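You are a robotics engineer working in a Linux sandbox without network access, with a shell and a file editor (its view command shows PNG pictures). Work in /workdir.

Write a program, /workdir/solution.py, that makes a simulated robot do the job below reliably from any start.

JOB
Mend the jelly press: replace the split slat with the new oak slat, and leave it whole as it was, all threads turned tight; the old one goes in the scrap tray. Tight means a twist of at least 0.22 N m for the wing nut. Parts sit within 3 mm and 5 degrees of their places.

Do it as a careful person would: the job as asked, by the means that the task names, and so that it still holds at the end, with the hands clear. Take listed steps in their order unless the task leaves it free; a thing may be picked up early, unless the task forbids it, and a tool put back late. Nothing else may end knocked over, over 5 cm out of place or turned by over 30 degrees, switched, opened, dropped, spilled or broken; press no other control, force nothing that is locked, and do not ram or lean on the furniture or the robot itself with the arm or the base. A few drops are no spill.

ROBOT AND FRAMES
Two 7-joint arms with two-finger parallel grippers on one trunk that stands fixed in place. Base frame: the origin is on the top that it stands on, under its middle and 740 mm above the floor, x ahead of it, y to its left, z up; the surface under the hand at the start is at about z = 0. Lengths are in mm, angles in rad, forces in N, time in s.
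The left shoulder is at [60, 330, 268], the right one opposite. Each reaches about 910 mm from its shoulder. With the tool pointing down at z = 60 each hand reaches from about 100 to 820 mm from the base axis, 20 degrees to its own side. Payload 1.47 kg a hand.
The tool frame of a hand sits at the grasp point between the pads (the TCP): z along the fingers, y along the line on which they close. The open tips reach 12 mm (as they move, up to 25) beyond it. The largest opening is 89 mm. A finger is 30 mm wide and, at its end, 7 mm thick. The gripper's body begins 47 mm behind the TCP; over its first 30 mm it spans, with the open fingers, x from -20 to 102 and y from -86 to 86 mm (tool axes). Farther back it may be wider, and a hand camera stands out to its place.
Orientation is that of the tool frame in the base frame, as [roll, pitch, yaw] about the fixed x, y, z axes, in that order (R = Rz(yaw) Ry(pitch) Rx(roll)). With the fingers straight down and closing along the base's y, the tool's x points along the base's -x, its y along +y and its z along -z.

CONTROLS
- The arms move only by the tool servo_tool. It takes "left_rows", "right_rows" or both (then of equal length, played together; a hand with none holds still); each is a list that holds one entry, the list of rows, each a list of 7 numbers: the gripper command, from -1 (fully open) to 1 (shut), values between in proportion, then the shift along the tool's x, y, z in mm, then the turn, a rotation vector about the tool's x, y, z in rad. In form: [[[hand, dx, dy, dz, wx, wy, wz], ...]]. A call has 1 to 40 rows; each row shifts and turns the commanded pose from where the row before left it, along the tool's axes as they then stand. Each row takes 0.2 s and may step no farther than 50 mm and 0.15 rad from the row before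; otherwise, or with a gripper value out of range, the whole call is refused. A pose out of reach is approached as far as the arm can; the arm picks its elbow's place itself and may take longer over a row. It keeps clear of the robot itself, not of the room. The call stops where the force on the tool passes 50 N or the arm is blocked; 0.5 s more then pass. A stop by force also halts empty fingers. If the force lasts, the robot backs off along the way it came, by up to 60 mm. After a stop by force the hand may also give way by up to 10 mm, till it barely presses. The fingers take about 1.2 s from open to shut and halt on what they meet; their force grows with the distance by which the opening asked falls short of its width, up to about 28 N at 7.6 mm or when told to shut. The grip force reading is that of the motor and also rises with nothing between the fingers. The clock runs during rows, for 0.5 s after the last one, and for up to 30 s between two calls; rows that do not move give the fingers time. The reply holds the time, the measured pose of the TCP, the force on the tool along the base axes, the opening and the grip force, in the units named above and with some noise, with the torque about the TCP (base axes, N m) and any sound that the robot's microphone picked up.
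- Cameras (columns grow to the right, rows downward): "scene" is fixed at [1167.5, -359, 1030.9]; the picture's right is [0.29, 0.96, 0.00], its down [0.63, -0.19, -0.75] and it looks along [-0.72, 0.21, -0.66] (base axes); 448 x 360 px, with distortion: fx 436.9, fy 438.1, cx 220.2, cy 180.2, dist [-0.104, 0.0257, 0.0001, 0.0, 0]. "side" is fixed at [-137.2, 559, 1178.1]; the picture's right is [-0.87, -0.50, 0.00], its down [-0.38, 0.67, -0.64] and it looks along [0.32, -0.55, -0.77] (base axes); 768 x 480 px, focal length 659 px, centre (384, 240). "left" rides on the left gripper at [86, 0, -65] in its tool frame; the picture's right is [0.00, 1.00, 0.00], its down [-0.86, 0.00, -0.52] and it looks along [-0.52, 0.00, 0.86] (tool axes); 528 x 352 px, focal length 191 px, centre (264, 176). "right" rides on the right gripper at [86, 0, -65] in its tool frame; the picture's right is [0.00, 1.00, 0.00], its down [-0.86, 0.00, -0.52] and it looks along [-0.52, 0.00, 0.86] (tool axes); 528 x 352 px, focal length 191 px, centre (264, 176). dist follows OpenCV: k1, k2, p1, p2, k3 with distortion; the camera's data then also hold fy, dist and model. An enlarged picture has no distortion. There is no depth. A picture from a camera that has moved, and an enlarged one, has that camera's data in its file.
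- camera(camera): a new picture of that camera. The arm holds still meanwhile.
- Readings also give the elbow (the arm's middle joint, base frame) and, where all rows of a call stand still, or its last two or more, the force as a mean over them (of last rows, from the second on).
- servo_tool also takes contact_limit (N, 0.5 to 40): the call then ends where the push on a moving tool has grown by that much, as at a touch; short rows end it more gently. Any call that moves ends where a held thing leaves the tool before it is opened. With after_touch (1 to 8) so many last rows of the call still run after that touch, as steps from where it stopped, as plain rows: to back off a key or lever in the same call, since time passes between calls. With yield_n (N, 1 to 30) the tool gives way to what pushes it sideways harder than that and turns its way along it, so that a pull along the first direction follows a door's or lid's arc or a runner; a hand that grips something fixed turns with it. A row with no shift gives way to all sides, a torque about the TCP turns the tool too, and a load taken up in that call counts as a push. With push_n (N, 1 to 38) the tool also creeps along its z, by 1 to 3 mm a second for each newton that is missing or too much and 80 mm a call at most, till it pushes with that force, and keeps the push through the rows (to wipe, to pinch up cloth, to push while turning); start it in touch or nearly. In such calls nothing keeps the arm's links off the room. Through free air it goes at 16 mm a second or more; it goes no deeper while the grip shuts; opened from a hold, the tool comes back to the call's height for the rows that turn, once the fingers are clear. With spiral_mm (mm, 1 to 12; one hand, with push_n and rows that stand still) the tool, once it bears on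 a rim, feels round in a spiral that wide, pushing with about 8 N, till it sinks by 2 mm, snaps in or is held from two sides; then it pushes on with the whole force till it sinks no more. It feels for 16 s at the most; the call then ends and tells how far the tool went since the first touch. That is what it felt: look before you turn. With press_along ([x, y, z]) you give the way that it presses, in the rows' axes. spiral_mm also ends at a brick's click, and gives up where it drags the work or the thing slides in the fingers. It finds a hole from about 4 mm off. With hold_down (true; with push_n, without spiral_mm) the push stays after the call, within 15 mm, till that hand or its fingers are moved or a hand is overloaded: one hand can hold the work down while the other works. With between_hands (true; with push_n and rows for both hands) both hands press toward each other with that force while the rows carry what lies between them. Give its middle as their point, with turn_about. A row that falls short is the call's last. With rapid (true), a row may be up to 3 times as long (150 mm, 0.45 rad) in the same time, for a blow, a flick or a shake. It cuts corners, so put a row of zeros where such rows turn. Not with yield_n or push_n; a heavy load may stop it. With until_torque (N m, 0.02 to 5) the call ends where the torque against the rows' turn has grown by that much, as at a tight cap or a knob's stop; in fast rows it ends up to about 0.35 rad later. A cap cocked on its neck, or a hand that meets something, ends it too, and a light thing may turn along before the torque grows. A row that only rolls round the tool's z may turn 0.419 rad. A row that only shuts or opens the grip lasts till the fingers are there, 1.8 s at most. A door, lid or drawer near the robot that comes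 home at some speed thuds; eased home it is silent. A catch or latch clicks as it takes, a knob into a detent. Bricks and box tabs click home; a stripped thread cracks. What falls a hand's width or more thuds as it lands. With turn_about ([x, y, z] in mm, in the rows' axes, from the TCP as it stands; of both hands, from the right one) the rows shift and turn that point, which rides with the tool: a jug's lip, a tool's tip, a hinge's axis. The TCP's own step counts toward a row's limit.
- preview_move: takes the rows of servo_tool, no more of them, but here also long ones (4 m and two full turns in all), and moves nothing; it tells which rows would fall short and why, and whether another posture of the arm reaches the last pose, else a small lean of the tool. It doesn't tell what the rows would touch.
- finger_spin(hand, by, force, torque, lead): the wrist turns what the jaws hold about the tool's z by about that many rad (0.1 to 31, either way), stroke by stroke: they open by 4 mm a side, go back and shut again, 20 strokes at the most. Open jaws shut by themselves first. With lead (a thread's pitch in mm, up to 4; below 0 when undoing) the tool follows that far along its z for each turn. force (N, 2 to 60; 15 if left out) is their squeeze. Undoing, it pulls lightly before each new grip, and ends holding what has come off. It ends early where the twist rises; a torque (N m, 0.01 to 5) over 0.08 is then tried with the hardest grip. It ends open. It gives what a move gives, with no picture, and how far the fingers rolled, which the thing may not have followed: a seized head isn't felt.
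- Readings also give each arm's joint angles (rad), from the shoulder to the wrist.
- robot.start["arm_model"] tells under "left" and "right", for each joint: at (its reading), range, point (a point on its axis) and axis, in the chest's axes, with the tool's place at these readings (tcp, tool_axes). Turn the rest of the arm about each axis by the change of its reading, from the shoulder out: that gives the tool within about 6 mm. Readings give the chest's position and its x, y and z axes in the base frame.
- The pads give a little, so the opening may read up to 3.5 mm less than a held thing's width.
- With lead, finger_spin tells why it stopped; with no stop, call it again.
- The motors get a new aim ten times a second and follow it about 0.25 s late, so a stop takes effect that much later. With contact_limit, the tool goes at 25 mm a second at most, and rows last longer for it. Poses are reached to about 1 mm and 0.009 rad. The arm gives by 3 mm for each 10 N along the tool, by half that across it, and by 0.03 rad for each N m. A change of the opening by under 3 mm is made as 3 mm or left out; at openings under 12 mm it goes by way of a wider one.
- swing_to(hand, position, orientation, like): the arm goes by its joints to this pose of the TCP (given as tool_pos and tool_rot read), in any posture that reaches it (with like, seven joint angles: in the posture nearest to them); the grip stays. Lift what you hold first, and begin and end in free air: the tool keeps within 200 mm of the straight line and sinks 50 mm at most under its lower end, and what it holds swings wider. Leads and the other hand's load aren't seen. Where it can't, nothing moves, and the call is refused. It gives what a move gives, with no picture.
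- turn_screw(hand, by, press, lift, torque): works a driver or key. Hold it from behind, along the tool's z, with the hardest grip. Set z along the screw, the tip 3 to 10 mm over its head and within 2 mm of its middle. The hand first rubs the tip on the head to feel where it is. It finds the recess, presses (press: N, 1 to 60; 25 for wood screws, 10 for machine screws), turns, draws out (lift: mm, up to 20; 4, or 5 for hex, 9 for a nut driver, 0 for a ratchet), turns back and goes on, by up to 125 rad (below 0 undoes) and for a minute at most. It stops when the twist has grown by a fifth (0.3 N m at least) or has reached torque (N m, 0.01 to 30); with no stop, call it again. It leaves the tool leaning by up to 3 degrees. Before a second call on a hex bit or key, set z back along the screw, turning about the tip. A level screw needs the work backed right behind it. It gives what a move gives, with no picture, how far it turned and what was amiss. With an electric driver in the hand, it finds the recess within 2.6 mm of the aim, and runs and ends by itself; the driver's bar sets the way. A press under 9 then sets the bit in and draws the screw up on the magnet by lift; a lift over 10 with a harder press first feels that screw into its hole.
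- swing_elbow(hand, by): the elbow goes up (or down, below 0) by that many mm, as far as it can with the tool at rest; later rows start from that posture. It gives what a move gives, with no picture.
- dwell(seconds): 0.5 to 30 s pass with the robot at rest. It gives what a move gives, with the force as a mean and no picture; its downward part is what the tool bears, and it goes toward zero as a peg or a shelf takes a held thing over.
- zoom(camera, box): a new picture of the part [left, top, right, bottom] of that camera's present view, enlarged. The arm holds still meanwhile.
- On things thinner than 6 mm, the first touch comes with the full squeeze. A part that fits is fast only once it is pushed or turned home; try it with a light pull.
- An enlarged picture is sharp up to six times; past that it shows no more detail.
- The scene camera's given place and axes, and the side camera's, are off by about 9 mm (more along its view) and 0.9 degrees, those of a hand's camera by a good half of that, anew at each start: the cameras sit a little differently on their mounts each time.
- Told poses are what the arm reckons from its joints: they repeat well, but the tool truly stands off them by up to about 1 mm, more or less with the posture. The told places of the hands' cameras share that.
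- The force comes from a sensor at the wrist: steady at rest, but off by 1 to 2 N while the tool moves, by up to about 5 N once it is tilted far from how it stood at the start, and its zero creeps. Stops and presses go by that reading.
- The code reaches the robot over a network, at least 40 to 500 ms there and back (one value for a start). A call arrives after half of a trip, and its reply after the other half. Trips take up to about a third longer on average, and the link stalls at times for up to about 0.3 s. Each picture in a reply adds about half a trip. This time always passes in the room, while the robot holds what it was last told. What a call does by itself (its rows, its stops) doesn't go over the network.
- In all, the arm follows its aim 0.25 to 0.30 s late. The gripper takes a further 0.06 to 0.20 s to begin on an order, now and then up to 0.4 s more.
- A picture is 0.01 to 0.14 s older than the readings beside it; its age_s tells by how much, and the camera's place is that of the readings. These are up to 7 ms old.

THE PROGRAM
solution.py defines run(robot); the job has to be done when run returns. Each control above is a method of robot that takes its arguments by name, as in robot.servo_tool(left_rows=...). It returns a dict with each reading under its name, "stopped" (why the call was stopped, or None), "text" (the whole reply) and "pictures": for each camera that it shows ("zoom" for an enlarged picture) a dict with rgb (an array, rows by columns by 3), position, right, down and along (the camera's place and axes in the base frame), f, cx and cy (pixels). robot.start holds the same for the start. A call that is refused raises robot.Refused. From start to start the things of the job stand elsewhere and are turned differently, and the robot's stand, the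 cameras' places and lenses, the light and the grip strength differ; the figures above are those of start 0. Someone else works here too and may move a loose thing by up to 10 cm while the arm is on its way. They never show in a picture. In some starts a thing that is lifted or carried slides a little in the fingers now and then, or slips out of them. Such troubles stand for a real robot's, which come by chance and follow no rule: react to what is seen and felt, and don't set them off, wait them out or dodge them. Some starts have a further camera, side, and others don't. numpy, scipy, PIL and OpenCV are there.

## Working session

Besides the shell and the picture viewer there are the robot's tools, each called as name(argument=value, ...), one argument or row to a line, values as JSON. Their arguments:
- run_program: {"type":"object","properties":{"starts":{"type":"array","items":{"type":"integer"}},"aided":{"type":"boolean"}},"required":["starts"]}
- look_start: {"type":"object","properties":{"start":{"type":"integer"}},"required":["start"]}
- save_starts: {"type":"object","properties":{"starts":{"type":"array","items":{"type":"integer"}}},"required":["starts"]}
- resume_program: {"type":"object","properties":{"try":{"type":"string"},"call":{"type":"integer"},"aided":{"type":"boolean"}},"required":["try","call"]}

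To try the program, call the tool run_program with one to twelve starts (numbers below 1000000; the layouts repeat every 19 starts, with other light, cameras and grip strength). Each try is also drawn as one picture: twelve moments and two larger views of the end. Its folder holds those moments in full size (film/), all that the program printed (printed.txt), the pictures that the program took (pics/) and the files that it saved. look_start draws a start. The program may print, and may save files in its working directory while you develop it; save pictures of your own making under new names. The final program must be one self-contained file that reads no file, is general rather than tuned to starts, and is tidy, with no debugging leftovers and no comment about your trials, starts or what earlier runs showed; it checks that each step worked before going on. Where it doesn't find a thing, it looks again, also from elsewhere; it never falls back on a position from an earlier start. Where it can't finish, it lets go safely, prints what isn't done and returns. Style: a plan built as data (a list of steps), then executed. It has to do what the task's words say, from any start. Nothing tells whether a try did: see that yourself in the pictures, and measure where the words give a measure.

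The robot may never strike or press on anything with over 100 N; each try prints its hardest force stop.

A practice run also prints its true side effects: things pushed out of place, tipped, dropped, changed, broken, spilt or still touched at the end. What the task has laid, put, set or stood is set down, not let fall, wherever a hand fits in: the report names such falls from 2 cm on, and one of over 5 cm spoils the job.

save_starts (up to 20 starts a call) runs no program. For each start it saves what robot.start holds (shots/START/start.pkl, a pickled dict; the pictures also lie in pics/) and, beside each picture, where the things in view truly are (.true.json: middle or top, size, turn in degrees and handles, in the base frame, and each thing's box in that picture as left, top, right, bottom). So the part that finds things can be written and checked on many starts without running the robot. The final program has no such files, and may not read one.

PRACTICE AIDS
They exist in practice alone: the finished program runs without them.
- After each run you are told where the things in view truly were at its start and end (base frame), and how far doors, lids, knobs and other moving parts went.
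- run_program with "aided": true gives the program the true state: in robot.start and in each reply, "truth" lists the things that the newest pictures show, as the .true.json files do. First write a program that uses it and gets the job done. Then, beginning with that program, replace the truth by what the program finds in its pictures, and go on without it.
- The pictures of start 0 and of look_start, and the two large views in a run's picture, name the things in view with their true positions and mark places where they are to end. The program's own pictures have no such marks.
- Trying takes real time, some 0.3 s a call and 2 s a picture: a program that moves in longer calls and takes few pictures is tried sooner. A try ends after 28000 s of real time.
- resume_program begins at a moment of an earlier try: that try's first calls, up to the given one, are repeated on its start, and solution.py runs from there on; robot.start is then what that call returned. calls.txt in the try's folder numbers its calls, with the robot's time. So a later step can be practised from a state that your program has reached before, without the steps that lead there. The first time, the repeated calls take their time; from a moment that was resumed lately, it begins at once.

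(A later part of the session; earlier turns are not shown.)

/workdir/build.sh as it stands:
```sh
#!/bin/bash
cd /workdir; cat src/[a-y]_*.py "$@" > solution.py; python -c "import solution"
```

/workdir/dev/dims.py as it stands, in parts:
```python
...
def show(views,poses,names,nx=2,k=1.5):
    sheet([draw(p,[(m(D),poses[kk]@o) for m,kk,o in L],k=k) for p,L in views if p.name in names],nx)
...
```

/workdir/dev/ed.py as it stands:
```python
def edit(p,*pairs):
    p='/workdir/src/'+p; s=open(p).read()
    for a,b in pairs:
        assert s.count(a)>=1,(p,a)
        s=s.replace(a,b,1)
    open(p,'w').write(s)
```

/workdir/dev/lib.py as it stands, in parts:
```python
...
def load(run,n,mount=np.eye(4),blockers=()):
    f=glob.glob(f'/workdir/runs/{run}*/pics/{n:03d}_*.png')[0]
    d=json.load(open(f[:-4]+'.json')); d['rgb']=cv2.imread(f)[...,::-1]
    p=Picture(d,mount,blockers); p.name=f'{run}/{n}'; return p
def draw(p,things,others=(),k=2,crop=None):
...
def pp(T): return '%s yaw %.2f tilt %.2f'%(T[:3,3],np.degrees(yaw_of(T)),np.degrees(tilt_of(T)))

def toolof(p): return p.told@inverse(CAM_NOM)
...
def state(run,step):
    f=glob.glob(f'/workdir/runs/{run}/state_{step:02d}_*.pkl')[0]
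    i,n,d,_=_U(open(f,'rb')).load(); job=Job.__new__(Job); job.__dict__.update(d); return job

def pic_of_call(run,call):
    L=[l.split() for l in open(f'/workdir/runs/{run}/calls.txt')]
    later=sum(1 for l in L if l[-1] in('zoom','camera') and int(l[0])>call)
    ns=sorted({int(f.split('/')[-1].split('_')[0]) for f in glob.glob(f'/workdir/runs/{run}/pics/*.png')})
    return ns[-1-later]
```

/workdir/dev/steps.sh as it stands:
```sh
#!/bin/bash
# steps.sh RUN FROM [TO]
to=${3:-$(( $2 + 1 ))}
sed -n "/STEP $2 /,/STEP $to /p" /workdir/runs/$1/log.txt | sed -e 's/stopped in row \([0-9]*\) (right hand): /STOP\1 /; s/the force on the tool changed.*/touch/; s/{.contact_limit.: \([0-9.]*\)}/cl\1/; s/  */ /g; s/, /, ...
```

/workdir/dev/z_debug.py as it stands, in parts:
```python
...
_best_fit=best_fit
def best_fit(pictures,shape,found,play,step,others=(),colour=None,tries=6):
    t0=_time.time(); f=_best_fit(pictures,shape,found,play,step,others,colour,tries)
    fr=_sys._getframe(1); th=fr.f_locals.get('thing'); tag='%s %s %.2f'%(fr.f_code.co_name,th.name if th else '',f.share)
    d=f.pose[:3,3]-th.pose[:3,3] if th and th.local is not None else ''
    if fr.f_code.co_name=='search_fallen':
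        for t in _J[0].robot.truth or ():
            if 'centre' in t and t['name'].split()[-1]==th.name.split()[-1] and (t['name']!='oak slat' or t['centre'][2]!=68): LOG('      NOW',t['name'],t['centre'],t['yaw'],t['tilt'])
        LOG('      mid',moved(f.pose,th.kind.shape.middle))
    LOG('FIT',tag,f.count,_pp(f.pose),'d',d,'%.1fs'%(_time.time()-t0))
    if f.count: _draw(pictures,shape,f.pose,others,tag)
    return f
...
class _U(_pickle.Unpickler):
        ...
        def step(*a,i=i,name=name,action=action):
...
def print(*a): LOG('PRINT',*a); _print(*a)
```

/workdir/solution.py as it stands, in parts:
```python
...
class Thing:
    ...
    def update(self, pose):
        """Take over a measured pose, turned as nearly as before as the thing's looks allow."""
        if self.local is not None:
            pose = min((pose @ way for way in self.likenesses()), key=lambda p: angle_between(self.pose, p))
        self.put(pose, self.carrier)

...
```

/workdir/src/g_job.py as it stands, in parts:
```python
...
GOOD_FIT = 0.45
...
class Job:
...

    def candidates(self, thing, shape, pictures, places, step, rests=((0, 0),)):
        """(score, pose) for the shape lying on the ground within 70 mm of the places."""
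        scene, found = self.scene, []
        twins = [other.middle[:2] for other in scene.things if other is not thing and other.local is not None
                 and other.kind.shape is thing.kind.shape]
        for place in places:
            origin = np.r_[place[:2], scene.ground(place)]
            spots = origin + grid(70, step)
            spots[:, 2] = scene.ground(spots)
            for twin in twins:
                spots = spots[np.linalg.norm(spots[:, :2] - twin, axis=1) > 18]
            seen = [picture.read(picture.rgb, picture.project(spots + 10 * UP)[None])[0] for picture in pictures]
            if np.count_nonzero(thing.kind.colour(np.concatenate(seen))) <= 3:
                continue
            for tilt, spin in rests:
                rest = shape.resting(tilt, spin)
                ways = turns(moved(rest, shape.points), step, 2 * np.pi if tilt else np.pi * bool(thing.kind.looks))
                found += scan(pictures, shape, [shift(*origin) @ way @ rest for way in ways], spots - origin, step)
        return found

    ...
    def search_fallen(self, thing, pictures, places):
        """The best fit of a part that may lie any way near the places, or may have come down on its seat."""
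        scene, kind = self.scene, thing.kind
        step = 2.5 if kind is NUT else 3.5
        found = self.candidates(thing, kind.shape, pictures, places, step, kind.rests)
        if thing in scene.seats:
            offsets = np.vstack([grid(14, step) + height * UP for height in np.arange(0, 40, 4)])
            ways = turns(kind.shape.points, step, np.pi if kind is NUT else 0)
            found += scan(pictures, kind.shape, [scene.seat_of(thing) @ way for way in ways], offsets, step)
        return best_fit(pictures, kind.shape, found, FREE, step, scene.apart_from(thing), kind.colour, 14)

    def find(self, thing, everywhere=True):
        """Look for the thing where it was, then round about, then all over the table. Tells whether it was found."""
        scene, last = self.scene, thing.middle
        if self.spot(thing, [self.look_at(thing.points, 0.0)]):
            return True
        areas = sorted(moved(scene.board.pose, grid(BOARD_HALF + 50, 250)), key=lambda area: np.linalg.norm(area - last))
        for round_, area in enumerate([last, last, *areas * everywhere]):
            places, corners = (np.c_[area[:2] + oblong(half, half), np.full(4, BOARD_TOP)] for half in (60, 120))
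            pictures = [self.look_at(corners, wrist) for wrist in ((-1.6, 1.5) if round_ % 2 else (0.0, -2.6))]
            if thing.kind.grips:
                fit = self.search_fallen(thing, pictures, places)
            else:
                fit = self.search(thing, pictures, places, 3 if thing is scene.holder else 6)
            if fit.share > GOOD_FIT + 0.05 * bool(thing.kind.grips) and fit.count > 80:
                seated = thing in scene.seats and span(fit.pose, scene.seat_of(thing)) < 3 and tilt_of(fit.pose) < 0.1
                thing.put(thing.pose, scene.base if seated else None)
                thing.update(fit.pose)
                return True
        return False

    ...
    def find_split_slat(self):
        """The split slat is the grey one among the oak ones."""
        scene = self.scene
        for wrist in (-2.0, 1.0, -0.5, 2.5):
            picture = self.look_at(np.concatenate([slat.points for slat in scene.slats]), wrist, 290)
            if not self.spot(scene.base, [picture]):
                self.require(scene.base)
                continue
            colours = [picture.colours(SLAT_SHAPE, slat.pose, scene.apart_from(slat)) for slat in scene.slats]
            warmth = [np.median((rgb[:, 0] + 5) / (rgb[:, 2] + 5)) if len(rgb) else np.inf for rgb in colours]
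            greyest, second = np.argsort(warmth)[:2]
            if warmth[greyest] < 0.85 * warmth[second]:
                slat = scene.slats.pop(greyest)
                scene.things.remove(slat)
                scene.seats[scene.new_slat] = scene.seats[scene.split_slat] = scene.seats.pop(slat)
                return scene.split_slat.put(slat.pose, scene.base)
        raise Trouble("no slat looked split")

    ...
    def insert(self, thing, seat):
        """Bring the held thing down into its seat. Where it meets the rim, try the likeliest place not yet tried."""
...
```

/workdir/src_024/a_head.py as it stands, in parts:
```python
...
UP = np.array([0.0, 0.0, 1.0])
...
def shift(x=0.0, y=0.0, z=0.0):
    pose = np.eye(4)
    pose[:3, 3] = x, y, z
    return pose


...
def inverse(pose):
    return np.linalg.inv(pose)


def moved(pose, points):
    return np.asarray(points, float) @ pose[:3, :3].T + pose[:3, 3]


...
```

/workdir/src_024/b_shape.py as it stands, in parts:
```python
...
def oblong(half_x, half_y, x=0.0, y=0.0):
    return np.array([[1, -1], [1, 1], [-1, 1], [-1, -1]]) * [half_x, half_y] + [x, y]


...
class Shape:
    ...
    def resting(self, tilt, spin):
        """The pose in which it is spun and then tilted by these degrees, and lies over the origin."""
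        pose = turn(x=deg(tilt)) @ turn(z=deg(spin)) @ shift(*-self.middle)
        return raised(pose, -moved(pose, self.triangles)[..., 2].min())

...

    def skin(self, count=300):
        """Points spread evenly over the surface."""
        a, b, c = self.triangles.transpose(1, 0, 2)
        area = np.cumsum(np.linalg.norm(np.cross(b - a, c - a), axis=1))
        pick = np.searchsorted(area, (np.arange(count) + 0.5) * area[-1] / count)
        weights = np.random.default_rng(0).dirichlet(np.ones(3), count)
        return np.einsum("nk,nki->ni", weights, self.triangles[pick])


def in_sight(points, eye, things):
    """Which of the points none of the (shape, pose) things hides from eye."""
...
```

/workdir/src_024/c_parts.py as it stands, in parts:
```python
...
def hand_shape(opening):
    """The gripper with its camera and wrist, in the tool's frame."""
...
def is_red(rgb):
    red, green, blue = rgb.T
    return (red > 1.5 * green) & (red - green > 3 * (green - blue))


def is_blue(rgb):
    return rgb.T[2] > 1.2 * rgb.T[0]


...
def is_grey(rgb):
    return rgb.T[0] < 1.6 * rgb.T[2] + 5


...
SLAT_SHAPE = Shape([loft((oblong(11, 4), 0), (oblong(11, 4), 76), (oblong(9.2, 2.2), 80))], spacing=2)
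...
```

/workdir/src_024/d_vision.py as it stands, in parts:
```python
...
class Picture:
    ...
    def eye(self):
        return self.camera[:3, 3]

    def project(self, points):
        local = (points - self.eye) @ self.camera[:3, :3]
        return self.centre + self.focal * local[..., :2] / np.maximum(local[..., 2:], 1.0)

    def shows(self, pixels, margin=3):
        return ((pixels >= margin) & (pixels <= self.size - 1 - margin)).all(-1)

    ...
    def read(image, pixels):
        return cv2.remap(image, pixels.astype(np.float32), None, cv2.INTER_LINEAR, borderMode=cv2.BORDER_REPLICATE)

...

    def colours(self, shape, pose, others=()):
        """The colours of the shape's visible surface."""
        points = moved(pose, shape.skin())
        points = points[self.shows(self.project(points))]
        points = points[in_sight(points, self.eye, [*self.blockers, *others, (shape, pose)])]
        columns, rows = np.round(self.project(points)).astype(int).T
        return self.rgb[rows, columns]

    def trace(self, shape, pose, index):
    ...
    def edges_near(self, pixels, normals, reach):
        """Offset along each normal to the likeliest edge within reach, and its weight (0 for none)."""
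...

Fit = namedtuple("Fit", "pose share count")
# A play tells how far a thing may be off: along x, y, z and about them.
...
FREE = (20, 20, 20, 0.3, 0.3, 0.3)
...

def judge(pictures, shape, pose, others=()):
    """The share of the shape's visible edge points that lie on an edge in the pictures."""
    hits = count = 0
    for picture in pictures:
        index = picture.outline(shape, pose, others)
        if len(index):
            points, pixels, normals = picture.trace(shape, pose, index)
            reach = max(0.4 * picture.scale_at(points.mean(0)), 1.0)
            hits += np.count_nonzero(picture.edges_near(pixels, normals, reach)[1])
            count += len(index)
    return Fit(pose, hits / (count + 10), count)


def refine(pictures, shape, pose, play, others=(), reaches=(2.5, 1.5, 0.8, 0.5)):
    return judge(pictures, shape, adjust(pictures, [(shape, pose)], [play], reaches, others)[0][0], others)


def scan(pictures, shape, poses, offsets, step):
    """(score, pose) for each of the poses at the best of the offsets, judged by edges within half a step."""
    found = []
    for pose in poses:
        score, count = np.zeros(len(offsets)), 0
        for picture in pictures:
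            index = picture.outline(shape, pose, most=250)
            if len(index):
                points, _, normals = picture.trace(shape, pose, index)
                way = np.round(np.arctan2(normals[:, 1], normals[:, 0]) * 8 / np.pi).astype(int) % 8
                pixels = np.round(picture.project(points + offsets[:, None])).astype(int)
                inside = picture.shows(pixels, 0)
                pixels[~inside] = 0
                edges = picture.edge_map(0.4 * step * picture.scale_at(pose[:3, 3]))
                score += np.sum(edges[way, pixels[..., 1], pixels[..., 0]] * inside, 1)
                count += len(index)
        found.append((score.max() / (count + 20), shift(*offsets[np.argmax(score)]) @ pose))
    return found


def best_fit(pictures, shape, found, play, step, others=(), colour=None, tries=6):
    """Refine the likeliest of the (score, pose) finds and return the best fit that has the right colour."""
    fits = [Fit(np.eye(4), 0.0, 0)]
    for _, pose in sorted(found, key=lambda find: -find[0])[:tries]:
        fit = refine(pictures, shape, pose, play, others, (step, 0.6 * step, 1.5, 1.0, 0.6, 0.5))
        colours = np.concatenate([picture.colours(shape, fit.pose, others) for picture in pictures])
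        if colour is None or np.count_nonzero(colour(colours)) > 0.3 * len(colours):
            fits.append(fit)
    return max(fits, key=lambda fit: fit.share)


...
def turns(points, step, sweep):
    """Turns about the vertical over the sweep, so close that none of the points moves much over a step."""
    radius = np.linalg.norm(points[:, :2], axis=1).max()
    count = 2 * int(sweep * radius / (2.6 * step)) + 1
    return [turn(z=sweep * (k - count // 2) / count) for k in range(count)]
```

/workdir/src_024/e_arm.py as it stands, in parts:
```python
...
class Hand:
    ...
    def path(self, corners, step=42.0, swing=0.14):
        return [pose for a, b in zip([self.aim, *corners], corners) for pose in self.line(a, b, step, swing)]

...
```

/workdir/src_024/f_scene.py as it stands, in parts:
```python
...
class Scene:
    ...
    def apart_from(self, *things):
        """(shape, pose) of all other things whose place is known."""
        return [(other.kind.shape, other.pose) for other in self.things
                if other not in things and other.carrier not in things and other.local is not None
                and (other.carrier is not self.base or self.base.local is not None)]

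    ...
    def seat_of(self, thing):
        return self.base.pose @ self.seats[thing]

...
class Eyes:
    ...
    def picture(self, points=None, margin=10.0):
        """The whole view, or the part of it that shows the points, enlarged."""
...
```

```bash
cd /workdir && mkdir -p src_025 && cp src/*.py src_025/ && ./build.sh && cp solution.py clean_025.py && cat > /tmp/inj.py <<'E'
_SHIFTS.update({3:('base',70),6:('base',95),9:('tray',90),10:(None,95),11:(None,95),12:(None,60),13:(None,95),14:(None,95),15:(None,35)})
E
./build.sh dev/z_debug.py /tmp/inj.py
```

```text
(no output)
```

run_program(
  starts=[38,41,43,46],
  aided=true,
)

```text
start 38: the program ran to its end; ended at 1078 s after 520 calls; force stops 0; side effects: none; picture: runs/026_start38/film.png
truly, at the start (base frame, mm): jelly press base middle [295.0, 53.0, 109.0], turned -115.0 degrees; oak slat middle [253.0, -267.0, 52.0], turned -89.0 degrees; oak slat middle [249.0, 44.0, 68.0], turned -79.0 degrees; oak slat middle [263.0, 19.0, 68.0], turned -43.0 degrees; oak slat middle [289.0, 7.0, 68.0], turned -7.0 degrees; oak slat middle [317.0, 12.0, 68.0], turned 29.0 degrees; oak slat middle [336.0, 33.0, 68.0], turned 65.0 degrees; oak slat middle [340.0, 61.0, 68.0], turned 101.0 degrees; oak slat middle [326.0, 86.0, 68.0], turned 137.0 degrees; oak slat middle [301.0, 98.0, 68.0], turned 173.0 degrees; oak slat middle [273.0, 93.0, 68.0], turned -151.0 degrees; cage hoop middle [295.0, 53.0, 104.0], turned -115.0 degrees; filling collar middle [295.0, 53.0, 123.0], turned -115.0 degrees; press yoke middle [295.0, 53.0, 183.0], turned -115.0 degrees; wing nut middle [332.0, 131.0, 202.0], turned -115.0 degrees; wing nut middle [257.0, -26.0, 202.0], turned -115.0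 degrees
truly, at the end (base frame, mm): jelly press base middle [297.0, 53.0, 109.0], turned -117.0 degrees; oak slat middle [253.0, -267.0, 52.0], turned -89.0 degrees; oak slat middle [252.0, 46.0, 68.0], turned -81.0 degrees; oak slat middle [264.0, 21.0, 68.0], turned -45.0 degrees; oak slat middle [290.0, 8.0, 68.0], turned -9.0 degrees; oak slat middle [318.0, 12.0, 68.0], turned 27.0 degrees; oak slat middle [338.0, 32.0, 68.0], turned 63.0 degrees; oak slat middle [343.0, 60.0, 68.0], turned 99.0 degrees; oak slat middle [330.0, 86.0, 68.0], turned 134.0 degrees; oak slat middle [305.0, 99.0, 68.0], turned 171.0 degrees; oak slat middle [277.0, 94.0, 68.0], turned -153.0 degrees; cage hoop middle [196.0, -502.0, 9.0], turned 3.0 degrees; filling collar middle [329.0, -462.0, 18.0], turned -116.0 degrees; press yoke middle [235.0, 184.0, 70.0], turned -115.0 degrees; wing nut middle [293.0, 222.0, 23.0], turned 84.0 degrees; wing nut middle [213.0, -117.0, 23.0], turned -99.0 degrees
first wing nut: the first wing nut was not where it had been
collar: the collar was not where it had been
new slat: the new slat was not where it had been
new slat: the fingers met something beside the new slat
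new slat: the new slat was not where it had been
new slat: the new slat was not where it had been
new slat: the new slat was not where it had been
new slat: the new slat was not where it had been
Stopped: the new slat could not be brought. Not done: put in the new slat; put the hoop back; put the collar back; put the yoke back; screw the second wing nut on tight; screw the first wing nut on tight; look the press over

start 41: the program ran to its end; ended at 1120 s after 520 calls; force stops 0; side effects: none; picture: runs/026_start41/film.png
truly, at the start (base frame, mm): jelly press base middle [278.0, 91.0, 109.0], turned -72.0 degrees; oak slat middle [207.0, -158.0, 52.0], turned -90.0 degrees; oak slat middle [304.0, 54.0, 68.0], turned 36.0 degrees; oak slat middle [321.0, 77.0, 68.0], turned 72.0 degrees; oak slat middle [305.0, 128.0, 68.0], turned 144.0 degrees; oak slat middle [278.0, 137.0, 68.0], turned 180.0 degrees; oak slat middle [251.0, 129.0, 68.0], turned -144.0 degrees; oak slat middle [234.0, 106.0, 68.0], turned -108.0 degrees; cage hoop middle [278.0, 91.0, 104.0], turned -72.0 degrees; filling collar middle [278.0, 91.0, 123.0], turned -72.0 degrees; press yoke middle [278.0, 91.0, 183.0], turned -72.0 degrees; wing nut middle [251.0, 174.0, 202.0], turned -72.0 degrees; wing nut middle [304.0, 8.0, 202.0], turned -72.0 degrees; split slat middle [234.0, 77.0, 68.0], turned -72.0 degrees; scrap tray inside top [320.0, -219.0, 16.0], turned -90.0 degrees; press leaflet middle [527.0, -295.0, 133.0], turned -89.0 degrees
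truly, at the end (base frame, mm): jelly press base middle [278.0, 91.0, 109.0], turned -72.0 degrees; oak slat middle [207.0, -158.0, 52.0], turned -90.0 degrees; oak slat middle [251.0, 54.0, 68.0], turned -36.0 degrees; oak slat middle [278.0, 45.0, 68.0], turned -1.0 degrees; oak slat middle [305.0, 53.0, 68.0], turned 36.0 degrees; oak slat middle [322.0, 76.0, 68.0], turned 72.0 degrees; oak slat middle [322.0, 105.0, 68.0], turned 108.0 degrees; oak slat middle [306.0, 128.0, 68.0], turned 144.0 degrees; oak slat middle [279.0, 137.0, 68.0], turned 179.0 degrees; oak slat middle [252.0, 128.0, 68.0], turned -144.0 degrees; oak slat middle [235.0, 105.0, 68.0], turned -108.0 degrees; cage hoop middle [312.0, 282.0, 21.0], turned -72.0 degrees; filling collar middle [340.0, -400.0, 18.0], turned -72.0 degrees; press yoke middle [340.0, -83.0, 70.0], turned -101.0 degrees; wing nut middle [268.0, -91.0, 23.0], turned 115.0 degrees; wing nut middle [220.0, -45.0, 23.0], turned -73.0 degrees
first wing nut: the first wing nut was not where it had been
collar: the collar was not where it had been
new slat: the new slat was not where it had been
new slat: something stood in the way
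new slat: something stood in the way
new slat: the fingers met something beside the new slat
new slat: the fingers met something beside the new slat
new slat: the fingers met something beside the new slat
Stopped: the new slat could not be brought. Not done: put in the new slat; put the hoop back; put the collar back; put the yoke back; screw the second wing nut on tight; screw the first wing nut on tight; look the press over

start 43: the program ran to its end; ended at 838 s after 504 calls; force stops 0; side effects: none; picture: runs/026_start43/film.png
truly, at the start (base frame, mm): jelly press base middle [336.0, 99.0, 109.0], turned -90.0 degrees; oak slat middle [312.0, -170.0, 52.0], turned -86.0 degrees; oak slat middle [299.0, 72.0, 68.0], turned -54.0 degrees; oak slat middle [322.0, 56.0, 68.0], turned -18.0 degrees; oak slat middle [350.0, 56.0, 68.0], turned 18.0 degrees; oak slat middle [373.0, 73.0, 68.0], turned 54.0 degrees; oak slat middle [382.0, 100.0, 68.0], turned 90.0 degrees; oak slat middle [373.0, 127.0, 68.0], turned 126.0 degrees; oak slat middle [350.0, 143.0, 68.0], turned 162.0 degrees; oak slat middle [321.0, 143.0, 68.0], turned -162.0 degrees; oak slat middle [299.0, 126.0, 68.0], turned -126.0 degrees; cage hoop middle [336.0, 99.0, 104.0], turned -90.0 degrees; filling collar middle [336.0, 99.0, 123.0], turned -90.0 degrees; press yoke middle [336.0, 99.0, 183.0], turned -90.0 degrees; wing nut middle [335.0, 186.0, 202.0], turned -90.0 degrees; wing nut middle [336.0, 12.0, 202.0], turned -90.0 degrees
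truly, at the end (base frame, mm): jelly press base middle [335.0, 99.0, 109.0], turned -89.0 degrees; oak slat middle [312.0, -170.0, 52.0], turned -86.0 degrees; oak slat middle [298.0, 72.0, 68.0], turned -53.0 degrees; oak slat middle [321.0, 55.0, 68.0], turned -18.0 degrees; oak slat middle [349.0, 56.0, 68.0], turned 19.0 degrees; oak slat middle [372.0, 73.0, 68.0], turned 55.0 degrees; oak slat middle [381.0, 100.0, 68.0], turned 91.0 degrees; oak slat middle [372.0, 127.0, 68.0], turned 127.0 degrees; oak slat middle [349.0, 143.0, 68.0], turned 162.0 degrees; oak slat middle [320.0, 143.0, 68.0], turned -162.0 degrees; oak slat middle [297.0, 126.0, 68.0], turned -126.0 degrees; cage hoop middle [151.0, 81.0, 9.0], turned -180.0 degrees; filling collar middle [272.0, 267.0, 30.0], turned -59.0 degrees; press yoke middle [433.0, -11.0, 70.0], turned -149.0 degrees; wing nut middle [267.0, -70.0, 23.0], turned 72.0 degrees; wing nut middle [330.0, -89.0, 23.0], turned -67.0 degrees
first wing nut: the first wing nut was not where it had been
collar: the collar was not where it had been
new slat: the new slat was not where it had been
new slat: the hand cannot get at the new slat
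new slat: the new slat was not where it had been
new slat: the new slat was not where it had been
new slat: the new slat was not where it had been
new slat: the new slat was not where it had been
Stopped: the new slat could not be brought. Not done: put in the new slat; put the hoop back; put the collar back; put the yoke back; screw the second wing nut on tight; screw the first wing nut on tight; look the press over

start 46: the program ran to its end; ended at 821 s after 483 calls; force stops 0; side effects: none; picture: runs/026_start46/film.png
truly, at the start (base frame, mm): jelly press base middle [289.0, 125.0, 109.0], turned -119.0 degrees; oak slat middle [202.0, -123.0, 52.0], turned -99.0 degrees; oak slat middle [243.0, 119.0, 68.0], turned -83.0 degrees; oak slat middle [281.0, 80.0, 68.0], turned -11.0 degrees; oak slat middle [309.0, 84.0, 68.0], turned 25.0 degrees; oak slat middle [329.0, 103.0, 68.0], turned 61.0 degrees; oak slat middle [335.0, 131.0, 68.0], turned 97.0 degrees; cage hoop middle [289.0, 125.0, 104.0], turned -119.0 degrees; filling collar middle [289.0, 125.0, 123.0], turned -119.0 degrees; press yoke middle [289.0, 125.0, 183.0], turned -119.0 degrees; wing nut middle [331.0, 202.0, 202.0], turned -119.0 degrees; wing nut middle [247.0, 49.0, 202.0], turned -119.0 degrees; scrap tray inside top [309.0, -110.0, 16.0], turned -145.0 degrees; scrap tray middle [309.0, -110.0, 25.0], turned -145.0 degrees
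truly, at the end (base frame, mm): jelly press base middle [288.0, 125.0, 109.0], turned -118.0 degrees; oak slat middle [202.0, -123.0, 52.0], turned -99.0 degrees; oak slat middle [243.0, 119.0, 68.0], turned -82.0 degrees; oak slat middle [255.0, 93.0, 68.0], turned -46.0 degrees; oak slat middle [280.0, 80.0, 68.0], turned -11.0 degrees; oak slat middle [308.0, 83.0, 68.0], turned 26.0 degrees; oak slat middle [329.0, 103.0, 68.0], turned 62.0 degrees; oak slat middle [334.0, 131.0, 68.0], turned 98.0 degrees; oak slat middle [322.0, 157.0, 68.0], turned 134.0 degrees; oak slat middle [297.0, 170.0, 68.0], turned 169.0 degrees; oak slat middle [268.0, 166.0, 68.0], turned -155.0 degrees; cage hoop middle [287.0, -360.0, 9.0], turned 2.0 degrees; filling collar middle [415.0, -331.0, 18.0], turned -118.0 degrees; press yoke middle [204.0, -18.0, 70.0], turned -179.0 degrees; wing nut middle [379.0, 15.0, 23.0], turned -52.0 degrees; wing nut middle [437.0, -78.0, 11.0], turned -171.0 degrees
first wing nut: the arm was held up on its way
collar: the collar was not where it had been
new slat: the new slat was not where it had been
new slat: the hand cannot get at the new slat
new slat: the hand cannot get at the new slat
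new slat: the hand cannot get at the new slat
new slat: the hand cannot get at the new slat
new slat: the hand cannot get at the new slat
Stopped: the new slat could not be brought. Not done: put in the new slat; put the hoop back; put the collar back; put the yoke back; screw the second wing nut on tight; screw the first wing nut on tight; look the press over
```

```bash
cd /workdir && for s in 38 41 43 46; do echo == $s; W=130 dev/steps.sh 026_start$s 10 11 | grep "INJECT\|new slat\|mid\|PRINT" | head -14; done
```

```text
== 38
 365 === STEP 10 put in the new slat
 365 INJECT belief shift new slat [ 347.24 -259.33 12. ] y80.88 t0.00
 370 FIT fit_near new slat 0.11 132 [ 346.24 -259.82 11.99] y84.93 t0.00 d [-1. -0.48 -0.01] 0.1s
 370 FIT fit_near new slat 0.22 158 [ 342.33 -244.31 11.88] y80.52 t0.00 d [-4.91 15.03 -0.12] 0.1s
 370 PRINT new slat: the new slat was not where it had been
 375 FIT fit_near new slat 0.17 155 [ 346.1 -259.81 11.97] y81.46 t0.03 d [-1.14 -0.48 -0.03] 0.1s
 375 FIT fit_near new slat 0.39 168 [ 339.16 -247.4 12. ] y78.52 t0.07 d [-8.07 11.93 0. ] 0.3s
 379 mid [ 406.55 -175.49 19.51]
 379 FIT search_fallen new slat 0.66 209 [ 403.21 -135.63 20.26] y-171.84 t91.08 d [ 55.97 123.7 8.26] 1.0s
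 399 FIT fit_near new slat 0.28 64 [ 403.47 -135.92 20.44] y-172.93 t91.06 d [ 0.26 -0.29 0.17] 0.1s
 399 FIT fit_near new slat 0.47 49 [ 400.67 -137.14 20.22] y-178.59 t91.09 d [-2.53 -1.51 -0.04] 0.2s
 403 PRINT new slat: the fingers met something beside the new slat
 408 FIT fit_near new slat 0.00 0 [0. 0. 0.] y0.00 t0.00 d [-400.67 137.14 -20.22] 0.1s
 408 FIT fit_near new slat 0.47 136 [ 404.6 -124.2 19.93] y-167.53 t91.10 d [ 3.93 12.95 -0.29] 0.2s
== 41
 352 === STEP 10 put in the new slat
 352 INJECT belief shift new slat [ 124.81 -112.91 0. ] y-98.17 t0.00
 357 FIT fit_near new slat 0.29 170 [ 124.82 -114.34 0.05] y-96.15 t0.01 d [ 0. -1.43 0.05] 0.1s
 357 FIT fit_near new slat 0.43 162 [ 133.1 -124.02 0.06] y-123.82 t0.21 d [ 8.29 -11.1 0.06] 0.2s
 357 PRINT new slat: the new slat was not where it had been
 362 FIT fit_near new slat 0.13 161 [ 125.09 -112.66 0.01] y-95.44 t0.01 d [0.28 0.25 0.01] 0.1s
 362 FIT fit_near new slat 0.18 161 [ 115.01 -111.22 -0.05] y-89.91 t0.05 d [-9.8 1.69 -0.05] 0.2s
 366 mid [ 133.26 -207.72 5.26]
 366 FIT search_fallen new slat 0.70 312 [ 133.62 -247.71 5.83] y-179.30 t90.82 d [ 8.8 -134.8 5.83] 1.3s
 387 PRINT new slat: something stood in the way
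 392 FIT fit_near new slat 0.49 157 [ 134.52 -247.57 5.63] y0.95 t90.84 d [ 0.91 0.14 -0.2 ] 0.1s
 392 FIT fit_near new slat 0.32 157 [ 134.52 -259.85 6.03] y-0.31 t90.81 d [ 0.9 -12.14 0.2 ] 0.2s
 402 mid [ 381.12 -218.21 24.79]
 416 PRINT new slat: something stood in the way
== 43
 366 === STEP 10 put in the new slat
 366 INJECT belief shift new slat [ 220.45 -200.11 0. ] y-85.98 t0.00
 371 FIT fit_near new slat 0.40 167 [ 221.13 -212.24 -0. ] y-89.48 t0.02 d [ 0.69 -12.14 -0. ] 0.1s
 371 FIT fit_near new slat 0.43 166 [ 213.36 -206.63 0.13] y-83.09 t0.16 d [-7.09 -6.52 0.13] 0.2s
 371 PRINT new slat: the new slat was not where it had been
 376 FIT fit_near new slat 0.14 172 [ 219.42 -201.48 0. ] y-89.87 t0.03 d [-1.03 -1.37 0. ] 0.1s
 376 FIT fit_near new slat 0.14 172 [ 212.73 -198.19 -0.01] y-90.14 t0.02 d [-7.71 1.91 -0.01] 0.3s
 380 mid [ 231.22 -118.61 2.69]
 380 FIT search_fallen new slat 0.68 299 [228.82 -78.68 2.53] y3.47 t89.77 d [ 8.37 121.43 2.53] 2.4s
 398 PRINT new slat: the hand cannot get at the new slat
 403 FIT fit_near new slat 0.36 161 [229.49 -79.26 2.68] y-176.96 t89.77 d [ 0.68 -0.58 0.15] 0.1s
 403 FIT fit_near new slat 0.39 161 [231.69 -76.92 2.41] y179.95 t89.77 d [ 2.87 1.76 -0.12] 0.2s
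 407 mid [ 230.33 -123.39 6.18]
 407 FIT search_fallen new slat 0.71 299 [ 232.77 -163.31 6.8 ] y-176.60 t90.89 d [ 3.96 -84.63 4.27] 1.1s
== 46
 358 === STEP 10 put in the new slat
 358 INJECT belief shift new slat [161.46 -36.89 12. ] y67.37 t0.00
 363 FIT fit_near new slat 0.27 76 [159.41 -38.28 12.06] y75.43 t0.04 d [-2.05 -1.4 0.06] 0.1s
 363 FIT fit_near new slat 0.22 101 [159.81 -38.35 12.02] y79.00 t0.02 d [-1.65 -1.46 0.02] 0.2s
 363 PRINT new slat: the new slat was not where it had been
 368 FIT fit_near new slat 0.06 86 [161. -37.42 12.01] y64.72 t0.01 d [-0.46 -0.54 0.01] 0.1s
 368 FIT fit_near new slat 0.26 82 [173.89 -43.56 12.02] y81.83 t0.04 d [12.43 -6.67 0.02] 0.2s
 372 mid [133.07 -87.88 15.56]
 372 FIT search_fallen new slat 0.60 272 [138.89 -48.3 15.35] y-8.36 t89.70 d [-22.57 -11.42 3.35] 1.0s
 390 PRINT new slat: the hand cannot get at the new slat
 395 FIT fit_near new slat 0.27 161 [137.4 -57.07 15.32] y-8.12 t89.70 d [-1.49 -8.76 -0.03] 0.1s
 395 FIT fit_near new slat 0.47 142 [138.81 -36.57 15.44] y-8.08 t89.69 d [-0.09 11.74 0.09] 0.3s
 413 PRINT new slat: the hand cannot get at the new slat
 418 FIT fit_near new slat 0.50 132 [138.76 -38.23 15.44] y-8.10 t89.69 d [-0.04 -1.67 -0. ] 0.1s
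```

```bash
cd /workdir && cat dev/mont.py; ls runs/026_start38/fit_0379* runs/026_start41/fit_0366* runs/026_start43/fit_0380* runs/026_start46/fit_0372*; python dev/mont.py pics/a.png 2 1.3 0 runs/026_start38/fit_0379_0.jpg runs/026_start41/fit_0366_0.jpg runs/026_start43/fit_0380_0.jpg runs/026_start46/fit_0372_0.jpg
```

```text
import sys,glob
from PIL import Image, ImageDraw
def mont(files,out,nx=3,scale=1.0,rot=False):
    ims=[Image.open(f).convert('RGB') for f in files]
    w=int(max(i.width for i in ims)*scale);h=int(max(i.height for i in ims)*scale)
    nx=min(nx,len(ims)); ny=(len(ims)+nx-1)//nx
    M=Image.new('RGB',(w*nx,h*ny))
    for i,(im,f) in enumerate(zip(ims,files)):
        im=im.resize((int(im.width*scale),int(im.height*scale)),Image.LANCZOS)
        if rot: im=im.rotate(180)
        ImageDraw.Draw(im).text((3,3),f.split('/')[-1],fill=(255,255,0))
        M.paste(im,((i%nx)*w,(i//nx)*h))
    M.save(out)
if __name__=='__main__':
    out,nx,scale,rot=sys.argv[1:5]
    mont(sys.argv[5:],out,int(nx),float(scale),rot=='1')
runs/026_start38/fit_0379_0.jpg
runs/026_start38/fit_0379_1.jpg
runs/026_start41/fit_0366_0.jpg
runs/026_start41/fit_0366_1.jpg
runs/026_start43/fit_0380_0.jpg
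runs/026_start43/fit_0380_1.jpg
runs/026_start46/fit_0372_0.jpg
runs/026_start46/fit_0372_1.jpg
```

View /workdir/pics/a.png

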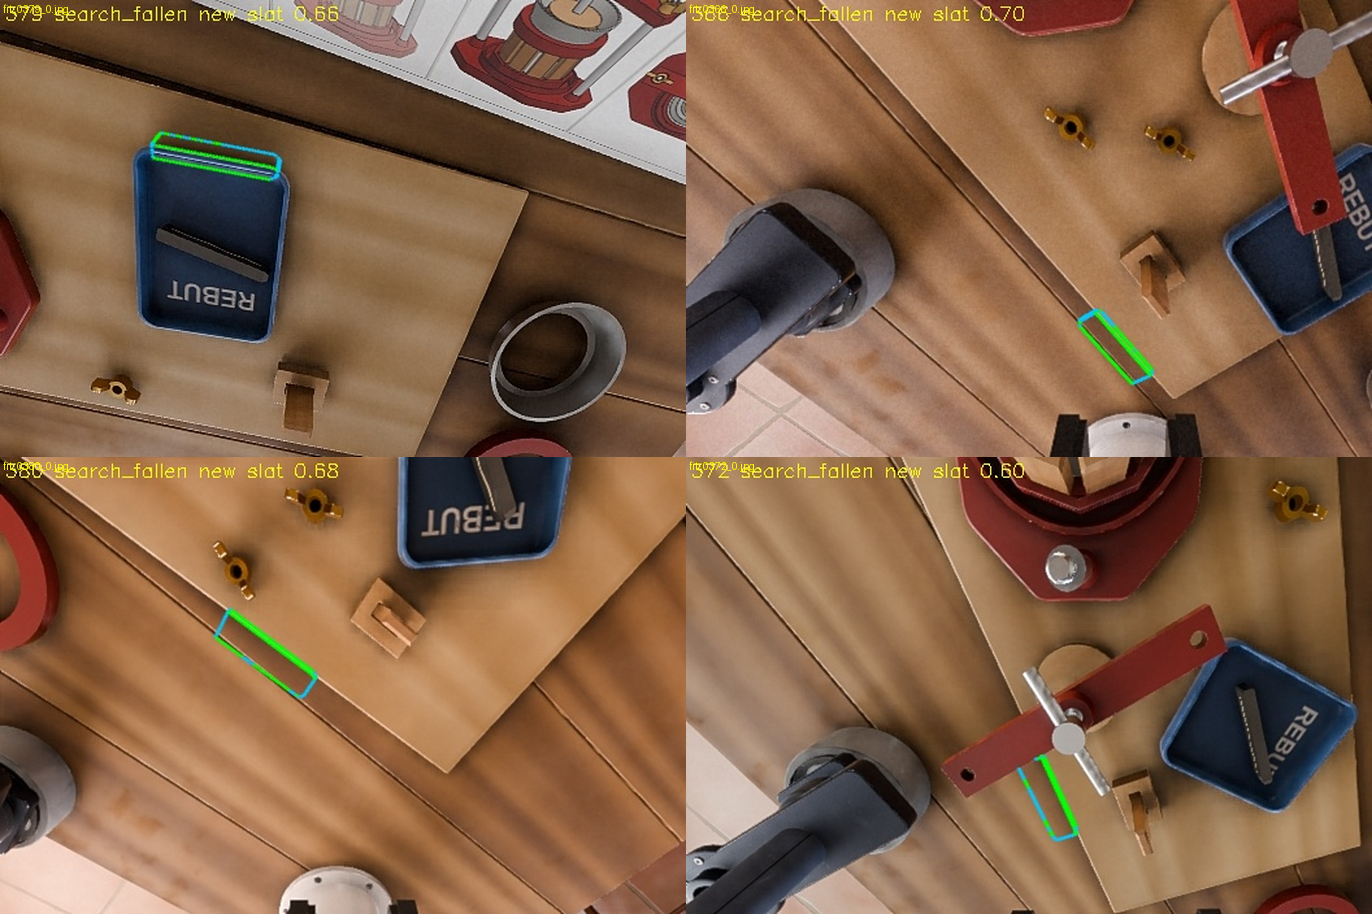

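```bash
cd /workdir && cat dev/lib.py; ls runs/026_start38/pics | sed -n '60,66p'; grep -n "zoom\|camera" runs/026_start38/calls.txt | sed -n '48,60p'
```

```text
import glob,json,pickle,os,time,numpy as np,cv2
np.set_printoptions(precision=2,suppress=True,linewidth=200)
for _f in sorted(glob.glob('/workdir/src/[a-y]_*.py')): exec(compile(open(_f).read(),_f,'exec'))
def load(run,n,mount=np.eye(4),blockers=()):
    f=glob.glob(f'/workdir/runs/{run}*/pics/{n:03d}_*.png')[0]
    d=json.load(open(f[:-4]+'.json')); d['rgb']=cv2.imread(f)[...,::-1]
    p=Picture(d,mount,blockers); p.name=f'{run}/{n}'; return p
def draw(p,things,others=(),k=2,crop=None):
    im=cv2.resize(np.clip(p.rgb,0,255).astype(np.uint8),None,fx=k,fy=k,interpolation=cv2.INTER_CUBIC)
    for i,(s,T) in enumerate(things):
        idx=p.outline(s,T,[*things[:i],*things[i+1:],*others])
        if not len(idx): continue
        pts,px,nr=p.trace(s,T,idx); w=p.edges_near(px,nr,max(.4*p.scale_at(pts.mean(0)),1))[1]
        for q,ww in zip(px,w): cv2.circle(im,tuple(np.round(((q+.5)*k-.5)*16).astype(int)),18,(0,255,0) if ww else (0,200,255),-1,cv2.LINE_AA,4)
    cv2.putText(im,getattr(p,'name',''),(3,15),0,.5,(255,255,0),1)
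    return im
def sheet(ims,nx,out='pics/a.png'):
    ims=list(ims)
    while len(ims)%nx: ims.append(ims[0]*0)
    cv2.imwrite('/workdir/'+out,np.vstack([np.hstack(ims[i:i+nx]) for i in range(0,len(ims),nx)])[...,::-1])
def pp(T): return '%s yaw %.2f tilt %.2f'%(T[:3,3],np.degrees(yaw_of(T)),np.degrees(tilt_of(T)))

def toolof(p): return p.told@inverse(CAM_NOM)
CAM_NOM=shift(86,0,-65); CAM_NOM[:3,:3]=np.c_[[0,1,0],[-.8542,0,-.52],[-.52,0,.8542]]
def loadall(run,w=89):
    ns=sorted({int(f.split('/')[-1][:3]) for f in glob.glob(f'/workdir/runs/{run}/pics/*.png')}-{0})
    P=[load(run,n) for n in ns]
    for p in P: p.blockers=[(hand_shape(w),toolof(p))]
    return P

class _U(pickle.Unpickler):
    def persistent_load(s,p): return None if p=='robot' else globals()[p[2:] if p[:2]=='C:' else p]
def state(run,step):
    f=glob.glob(f'/workdir/runs/{run}/state_{step:02d}_*.pkl')[0]
    i,n,d,_=_U(open(f,'rb')).load(); job=Job.__new__(Job); job.__dict__.update(d); return job

def pic_of_call(run,call):
    L=[l.split() for l in open(f'/workdir/runs/{run}/calls.txt')]
    later=sum(1 for l in L if l[-1] in('zoom','camera') and int(l[0])>call)
    ns=sorted({int(f.split('/')[-1].split('_')[0]) for f in glob.glob(f'/workdir/runs/{run}/pics/*.png')})
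    return ns[-1-later]
302_zoom.png
308_zoom.json
308_zoom.png
311_zoom.json
311_zoom.png
313_zoom.json
313_zoom.png
350:350 634.5 s zoom
352:352 637.5 s zoom
353:353 641.2 s zoom
363:363 668.0 s zoom
365:365 670.5 s zoom
370:370 695.2 s zoom
373:373 702.8 s zoom
375:375 706.1 s zoom
377:377 708.2 s zoom
379:379 711.2 s zoom
381:381 746.1 s zoom
383:383 748.9 s zoom
385:385 751.2 s zoom
```

```bash
cd /workdir && python - <<'E'
import sys; sys.path.insert(0,'dev')
from ed import edit
edit('d_vision.py',
('Fit = namedtuple("Fit", "pose share count")','''# Of count edge points that should show, share were seen; of those that run the worst-seen way, weakest were.
Fit = namedtuple("Fit", "pose share weakest count")'''),
('''    """The share of the shape's visible edge points that lie on an edge in the pictures."""
    hits = count = 0
''','''    """How well the shape's visible edge points lie on edges in the pictures."""
    hits = weakest = count = 0
'''),
('''            hits += np.count_nonzero(picture.edges_near(pixels, normals, reach)[1])
            count += len(index)
    return Fit(pose, hits / (count + 10), count)
''','''            seen = normals[picture.edges_near(pixels, normals, reach)[1] > 0]
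            hits += len(seen)
            weakest += len(index) * np.linalg.eigvals(rarity(normals) @ seen.T @ seen).real.min()
            count += len(index)
    return Fit(pose, hits / (count + 10), weakest / (count + 10), count)
'''),
('''def judge(''','''def rarity(normals):
    """A matrix that weighs edges by how few others run their way."""
    return np.linalg.inv(normals.T @ normals + np.eye(2))


def judge('''),
('''                score += np.sum(edges[way, pixels[..., 1], pixels[..., 0]] * inside, 1)
''','''                weights = np.sum(normals @ rarity(normals) * normals, 1) * len(index) / 2
                score += (edges[way, pixels[..., 1], pixels[..., 0]] * inside) @ weights
'''),
('Fit(np.eye(4), 0.0, 0)','Fit(np.eye(4), 0.0, 0.0, 0)'),
('key=lambda fit: fit.share)','key=lambda fit: fit.share + fit.weakest)'))
edit('g_job.py',('fit.share > GOOD_FIT + 0.05 * bool(thing.kind.grips) and fit.count > 80','fit.share > GOOD_FIT + 0.05 * bool(thing.kind.grips) and fit.weakest > 0.35 and fit.count > 80'))
s=open('dev/z_debug.py').read().replace("tag='%s %s %.2f'%(fr.f_code.co_name,th.name if th else '',f.share)","tag='%s %s %.2f/%.2f'%(fr.f_code.co_name,th.name if th else '',f.share,f.weakest)")
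open('dev/z_debug.py','w').write(s)
E
cat > dev/t6.py <<'E'
exec(open('/workdir/dev/lib.py').read())
ims=[]
for s,c,last in ((38,379,(347,-259)),(41,366,(125,-113)),(43,380,(220,-200)),(46,372,(161,-37))):
    run=f'026_start{s}'; job=state(run,10); sc=job.scene
    P=[load(run,pic_of_call(run,k),job.eyes.mount) for k in (c-2,c)]
    for p in P: p.blockers=[(hand_shape(20),toolof(p))]
    places=np.c_[np.array(last)+oblong(60,60),np.full(4,12)]
    t=time.time(); f=job.search_fallen(sc.new_slat,P,places); print(s,pp(f.pose),f[1:],'true',pp(sc.new_slat.pose),time.time()-t)
    ims.append(draw(P[0],[(SLAT_SHAPE,f.pose)],k=1))
E
python dev/t6.py
```

```text
38 [0. 0. 0.] yaw 0.00 tilt 0.00 (0.0, 0.0, 0) true [ 252.59 -267.47   12.06] yaw 90.97 tilt 0.07 53.109901905059814
41 [ 209.31 -156.08   11.12] yaw -90.08 tilt 1.64 (0.7606382978723404, np.float64(0.5710798427932963), 178) true [ 208.23 -158.37   12.17] yaw -89.59 tilt 0.09 57.590457916259766
43 [ 308.67 -171.83   13.33] yaw -86.21 tilt 1.72 (0.7857142857142857, np.float64(0.6737646843026286), 172) true [ 310.93 -171.16   12.5 ] yaw -86.67 tilt 0.04 52.78500556945801
46 [135.71 -51.64   4.76] yaw -5.26 tilt 81.13 (0.5254237288135594, np.float64(0.05756829735579856), 285) true [ 201.19 -123.18   12.27] yaw 81.63 tilt 0.01 60.06777858734131
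```

```bash
cd /workdir && python - <<'E'
import sys; sys.path.insert(0,'dev')
from ed import edit
edit('d_vision.py',
('''    def colours(self, shape, pose, others=()):
        """The colours of the shape's visible surface."""
        points = moved(pose, shape.skin())
        points = points[self.shows(self.project(points))]
        points = points[in_sight(points, self.eye, [*self.blockers, *others, (shape, pose)])]
        columns, rows = np.round(self.project(points)).astype(int).T
        return self.rgb[rows, columns]
''','''    def surface(self, shape, pose, others=(), count=300):
        """Points on the shape's surface that this picture should show."""
        points = moved(pose, shape.skin(count))
        points = points[self.shows(self.project(points))]
        return points[in_sight(points, self.eye, [*self.blockers, *others, (shape, pose)])]

    def colours(self, points):
        pixels = np.clip(np.round(self.project(points)), 0, self.size - 1).astype(int)
        return self.rgb[pixels[..., 1], pixels[..., 0]]
'''),
('''def scan(pictures, shape, poses, offsets, step):
    """(score, pose) for each of the poses at the best of the offsets, judged by edges within half a step."""
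    found = []
    for pose in poses:
        score, count = np.zeros(len(offsets)), 0
''','''def has_colour(pictures, shape, pose, colour, others=(), offsets=np.zeros((1, 3)), count=300):
    """For each of the offsets, whether enough of the shape's surface would show that colour."""
    seen = [picture.colours(picture.surface(shape, pose, others, count) + offsets[:, None]) for picture in pictures]
    matches = colour(np.concatenate(seen, 1))
    return matches.sum(1) > 0.3 * matches.shape[1]


def scan(pictures, shape, poses, places, step, colour=None):
    """(score, pose) for each of the poses shifted to the best of the places, judged by edges within half a step."""
    found = []
    for pose in poses:
        offsets = places[has_colour(pictures, shape, pose, colour, (), places, 60)] if colour else places
        if not len(offsets):
            continue
        score, count = np.zeros(len(offsets)), 0
'''),
('''    """Refine the likeliest of the (score, pose) finds and return the best fit that has the right colour."""
    fits = [Fit(np.eye(4), 0.0, 0.0, 0)]
    for _, pose in sorted(found, key=lambda find: -find[0])[:tries]:
        fit = refine(pictures, shape, pose, play, others, (step, 0.6 * step, 1.5, 1.0, 0.6, 0.5))
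        colours = np.concatenate([picture.colours(shape, fit.pose, others) for picture in pictures])
        if colour is None or np.count_nonzero(colour(colours)) > 0.3 * len(colours):
            fits.append(fit)
''','''    """Refine the likeliest of the (score, pose) finds and return the best fit that has the right colour."""
    fits = [Fit(np.eye(4), 0.0, 0.0, 0)]
    for _, pose in distinct(found, shape, step, tries):
        fit = refine(pictures, shape, pose, play, others, (step, 0.6 * step, 1.5, 1.0, 0.6, 0.5))
        if colour is None or has_colour(pictures, shape, fit.pose, colour, others)[0]:
            fits.append(fit)
'''),
('''def best_fit(''','''def distinct(found, shape, step, most):
    """The best of the (score, pose) finds, without those that nearly repeat a better one."""
    kept, edges = [], cKDTree(shape.points)
    for score, pose in sorted(found, key=lambda find: -find[0]):
        if len(kept) < most and all(edges.query(moved(inverse(other) @ pose, shape.points[::5]))[0].mean() > 0.6 * step
                                    for _, other in kept):
            kept.append((score, pose))
    return kept


def best_fit('''))
edit('c_parts.py',
('''    red, green, blue = rgb.T
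    return (red > 1.5''','''    red, green, blue = np.moveaxis(rgb, -1, 0)
    return (red > 1.5'''),
('rgb.T[2] > 1.2 * rgb.T[0]','rgb[..., 2] > 1.2 * rgb[..., 0]'),
('''    red, green, blue = rgb.T
    return (blue <''','''    red, green, blue = np.moveaxis(rgb, -1, 0)
    return (blue <'''),
('''    red, green, blue = rgb.T
    return (red > 1.3''','''    red, green, blue = np.moveaxis(rgb, -1, 0)
    return (red > 1.3'''),
('rgb.T[0] < 1.6 * rgb.T[2] + 5','rgb[..., 0] < 1.6 * rgb[..., 2] + 5'))
edit('b_shape.py',('''    def skin(self, count=300):''','''    @functools.lru_cache(64)
    def skin(self, count=300):'''))
edit('g_job.py',
('''            colours = [picture.colours(SLAT_SHAPE, slat.pose, scene.apart_from(slat)) for slat in scene.slats]
''','''            colours = [picture.colours(picture.surface(SLAT_SHAPE, slat.pose, scene.apart_from(slat)))
                       for slat in scene.slats]
'''),
('''    def candidates(self, thing, shape, pictures, places, step, rests=((0, 0),)):
        """(score, pose) for the shape lying on the ground within 70 mm of the places."""
        scene, found = self.scene, []
''','''    def candidates(self, thing, shape, pictures, places, step, tilt=0, spin=0):
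        """(score, pose) for the shape resting that way on the ground within 70 mm of the places."""
        scene, found, rest = self.scene, [], shape.resting(tilt, spin)
        ways = turns(moved(rest, shape.points), step, 2 * np.pi if tilt else np.pi * bool(thing.kind.looks))
'''),
('''            seen = [picture.read(picture.rgb, picture.project(spots + 10 * UP)[None])[0] for picture in pictures]
            if np.count_nonzero(thing.kind.colour(np.concatenate(seen))) <= 3:
                continue
            for tilt, spin in rests:
                rest = shape.resting(tilt, spin)
                ways = turns(moved(rest, shape.points), step, 2 * np.pi if tilt else np.pi * bool(thing.kind.looks))
                found += scan(pictures, shape, [shift(*origin) @ way @ rest for way in ways], spots - origin, step)
''','''            poses = [shift(*origin) @ way @ rest for way in ways]
            found += scan(pictures, shape, poses, spots - origin, step, thing.kind.colour)
'''),
('''        found = self.candidates(thing, kind.shape, pictures, places, step, kind.rests)
''','''        groups = [self.candidates(thing, kind.shape, pictures, places, step, *rest) for rest in kind.rests]
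'''),
('''            found += scan(pictures, kind.shape, [scene.seat_of(thing) @ way for way in ways], offsets, step)
        return best_fit(pictures, kind.shape, found, FREE, step, scene.apart_from(thing), kind.colour, 14)
''','''            groups.append(scan(pictures, kind.shape, [scene.seat_of(thing) @ way for way in ways], offsets, step))
        found = [find for group in groups for find in distinct(group, kind.shape, step, 5)]
        return best_fit(pictures, kind.shape, found, FREE, step, scene.apart_from(thing), kind.colour, 25)
'''))
E
grep -n "\.colours(\|\.read(" src/*.py dev/z_debug.py; python dev/t6.py
```

```text
src/d_vision.py:66:        dx, dy = (self.read(slope, places) for slope in self.slopes)
src/d_vision.py:179:    seen = [picture.colours(picture.surface(shape, pose, others, count) + offsets[:, None]) for picture in pictures]
src/g_job.py:258:            colours = [picture.colours(picture.surface(SLAT_SHAPE, slat.pose, scene.apart_from(slat)))
38 [ 248.13 -268.73   12.92] yaw 91.17 tilt 3.34 (0.7668393782383419, np.float64(0.45149234439167546), 183) true [ 252.59 -267.47   12.06] yaw 90.97 tilt 0.07 64.94851875305176
41 [ 207.49 -159.54   11.57] yaw 89.66 tilt 1.23 (0.764102564102564, np.float64(0.5697362114254746), 185) true [ 208.23 -158.37   12.17] yaw -89.59 tilt 0.09 60.50932788848877
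43 [ 308.67 -171.83   13.33] yaw -86.21 tilt 1.72 (0.7857142857142857, np.float64(0.6737646843026286), 172) true [ 310.93 -171.16   12.5 ] yaw -86.67 tilt 0.04 74.36117815971375
46 [ 202.24 -122.63   13.44] yaw 80.59 tilt 0.41 (0.6619718309859155, np.float64(0.4766709717403331), 203) true [ 201.19 -123.18   12.27] yaw 81.63 tilt 0.01 77.08957171440125
```

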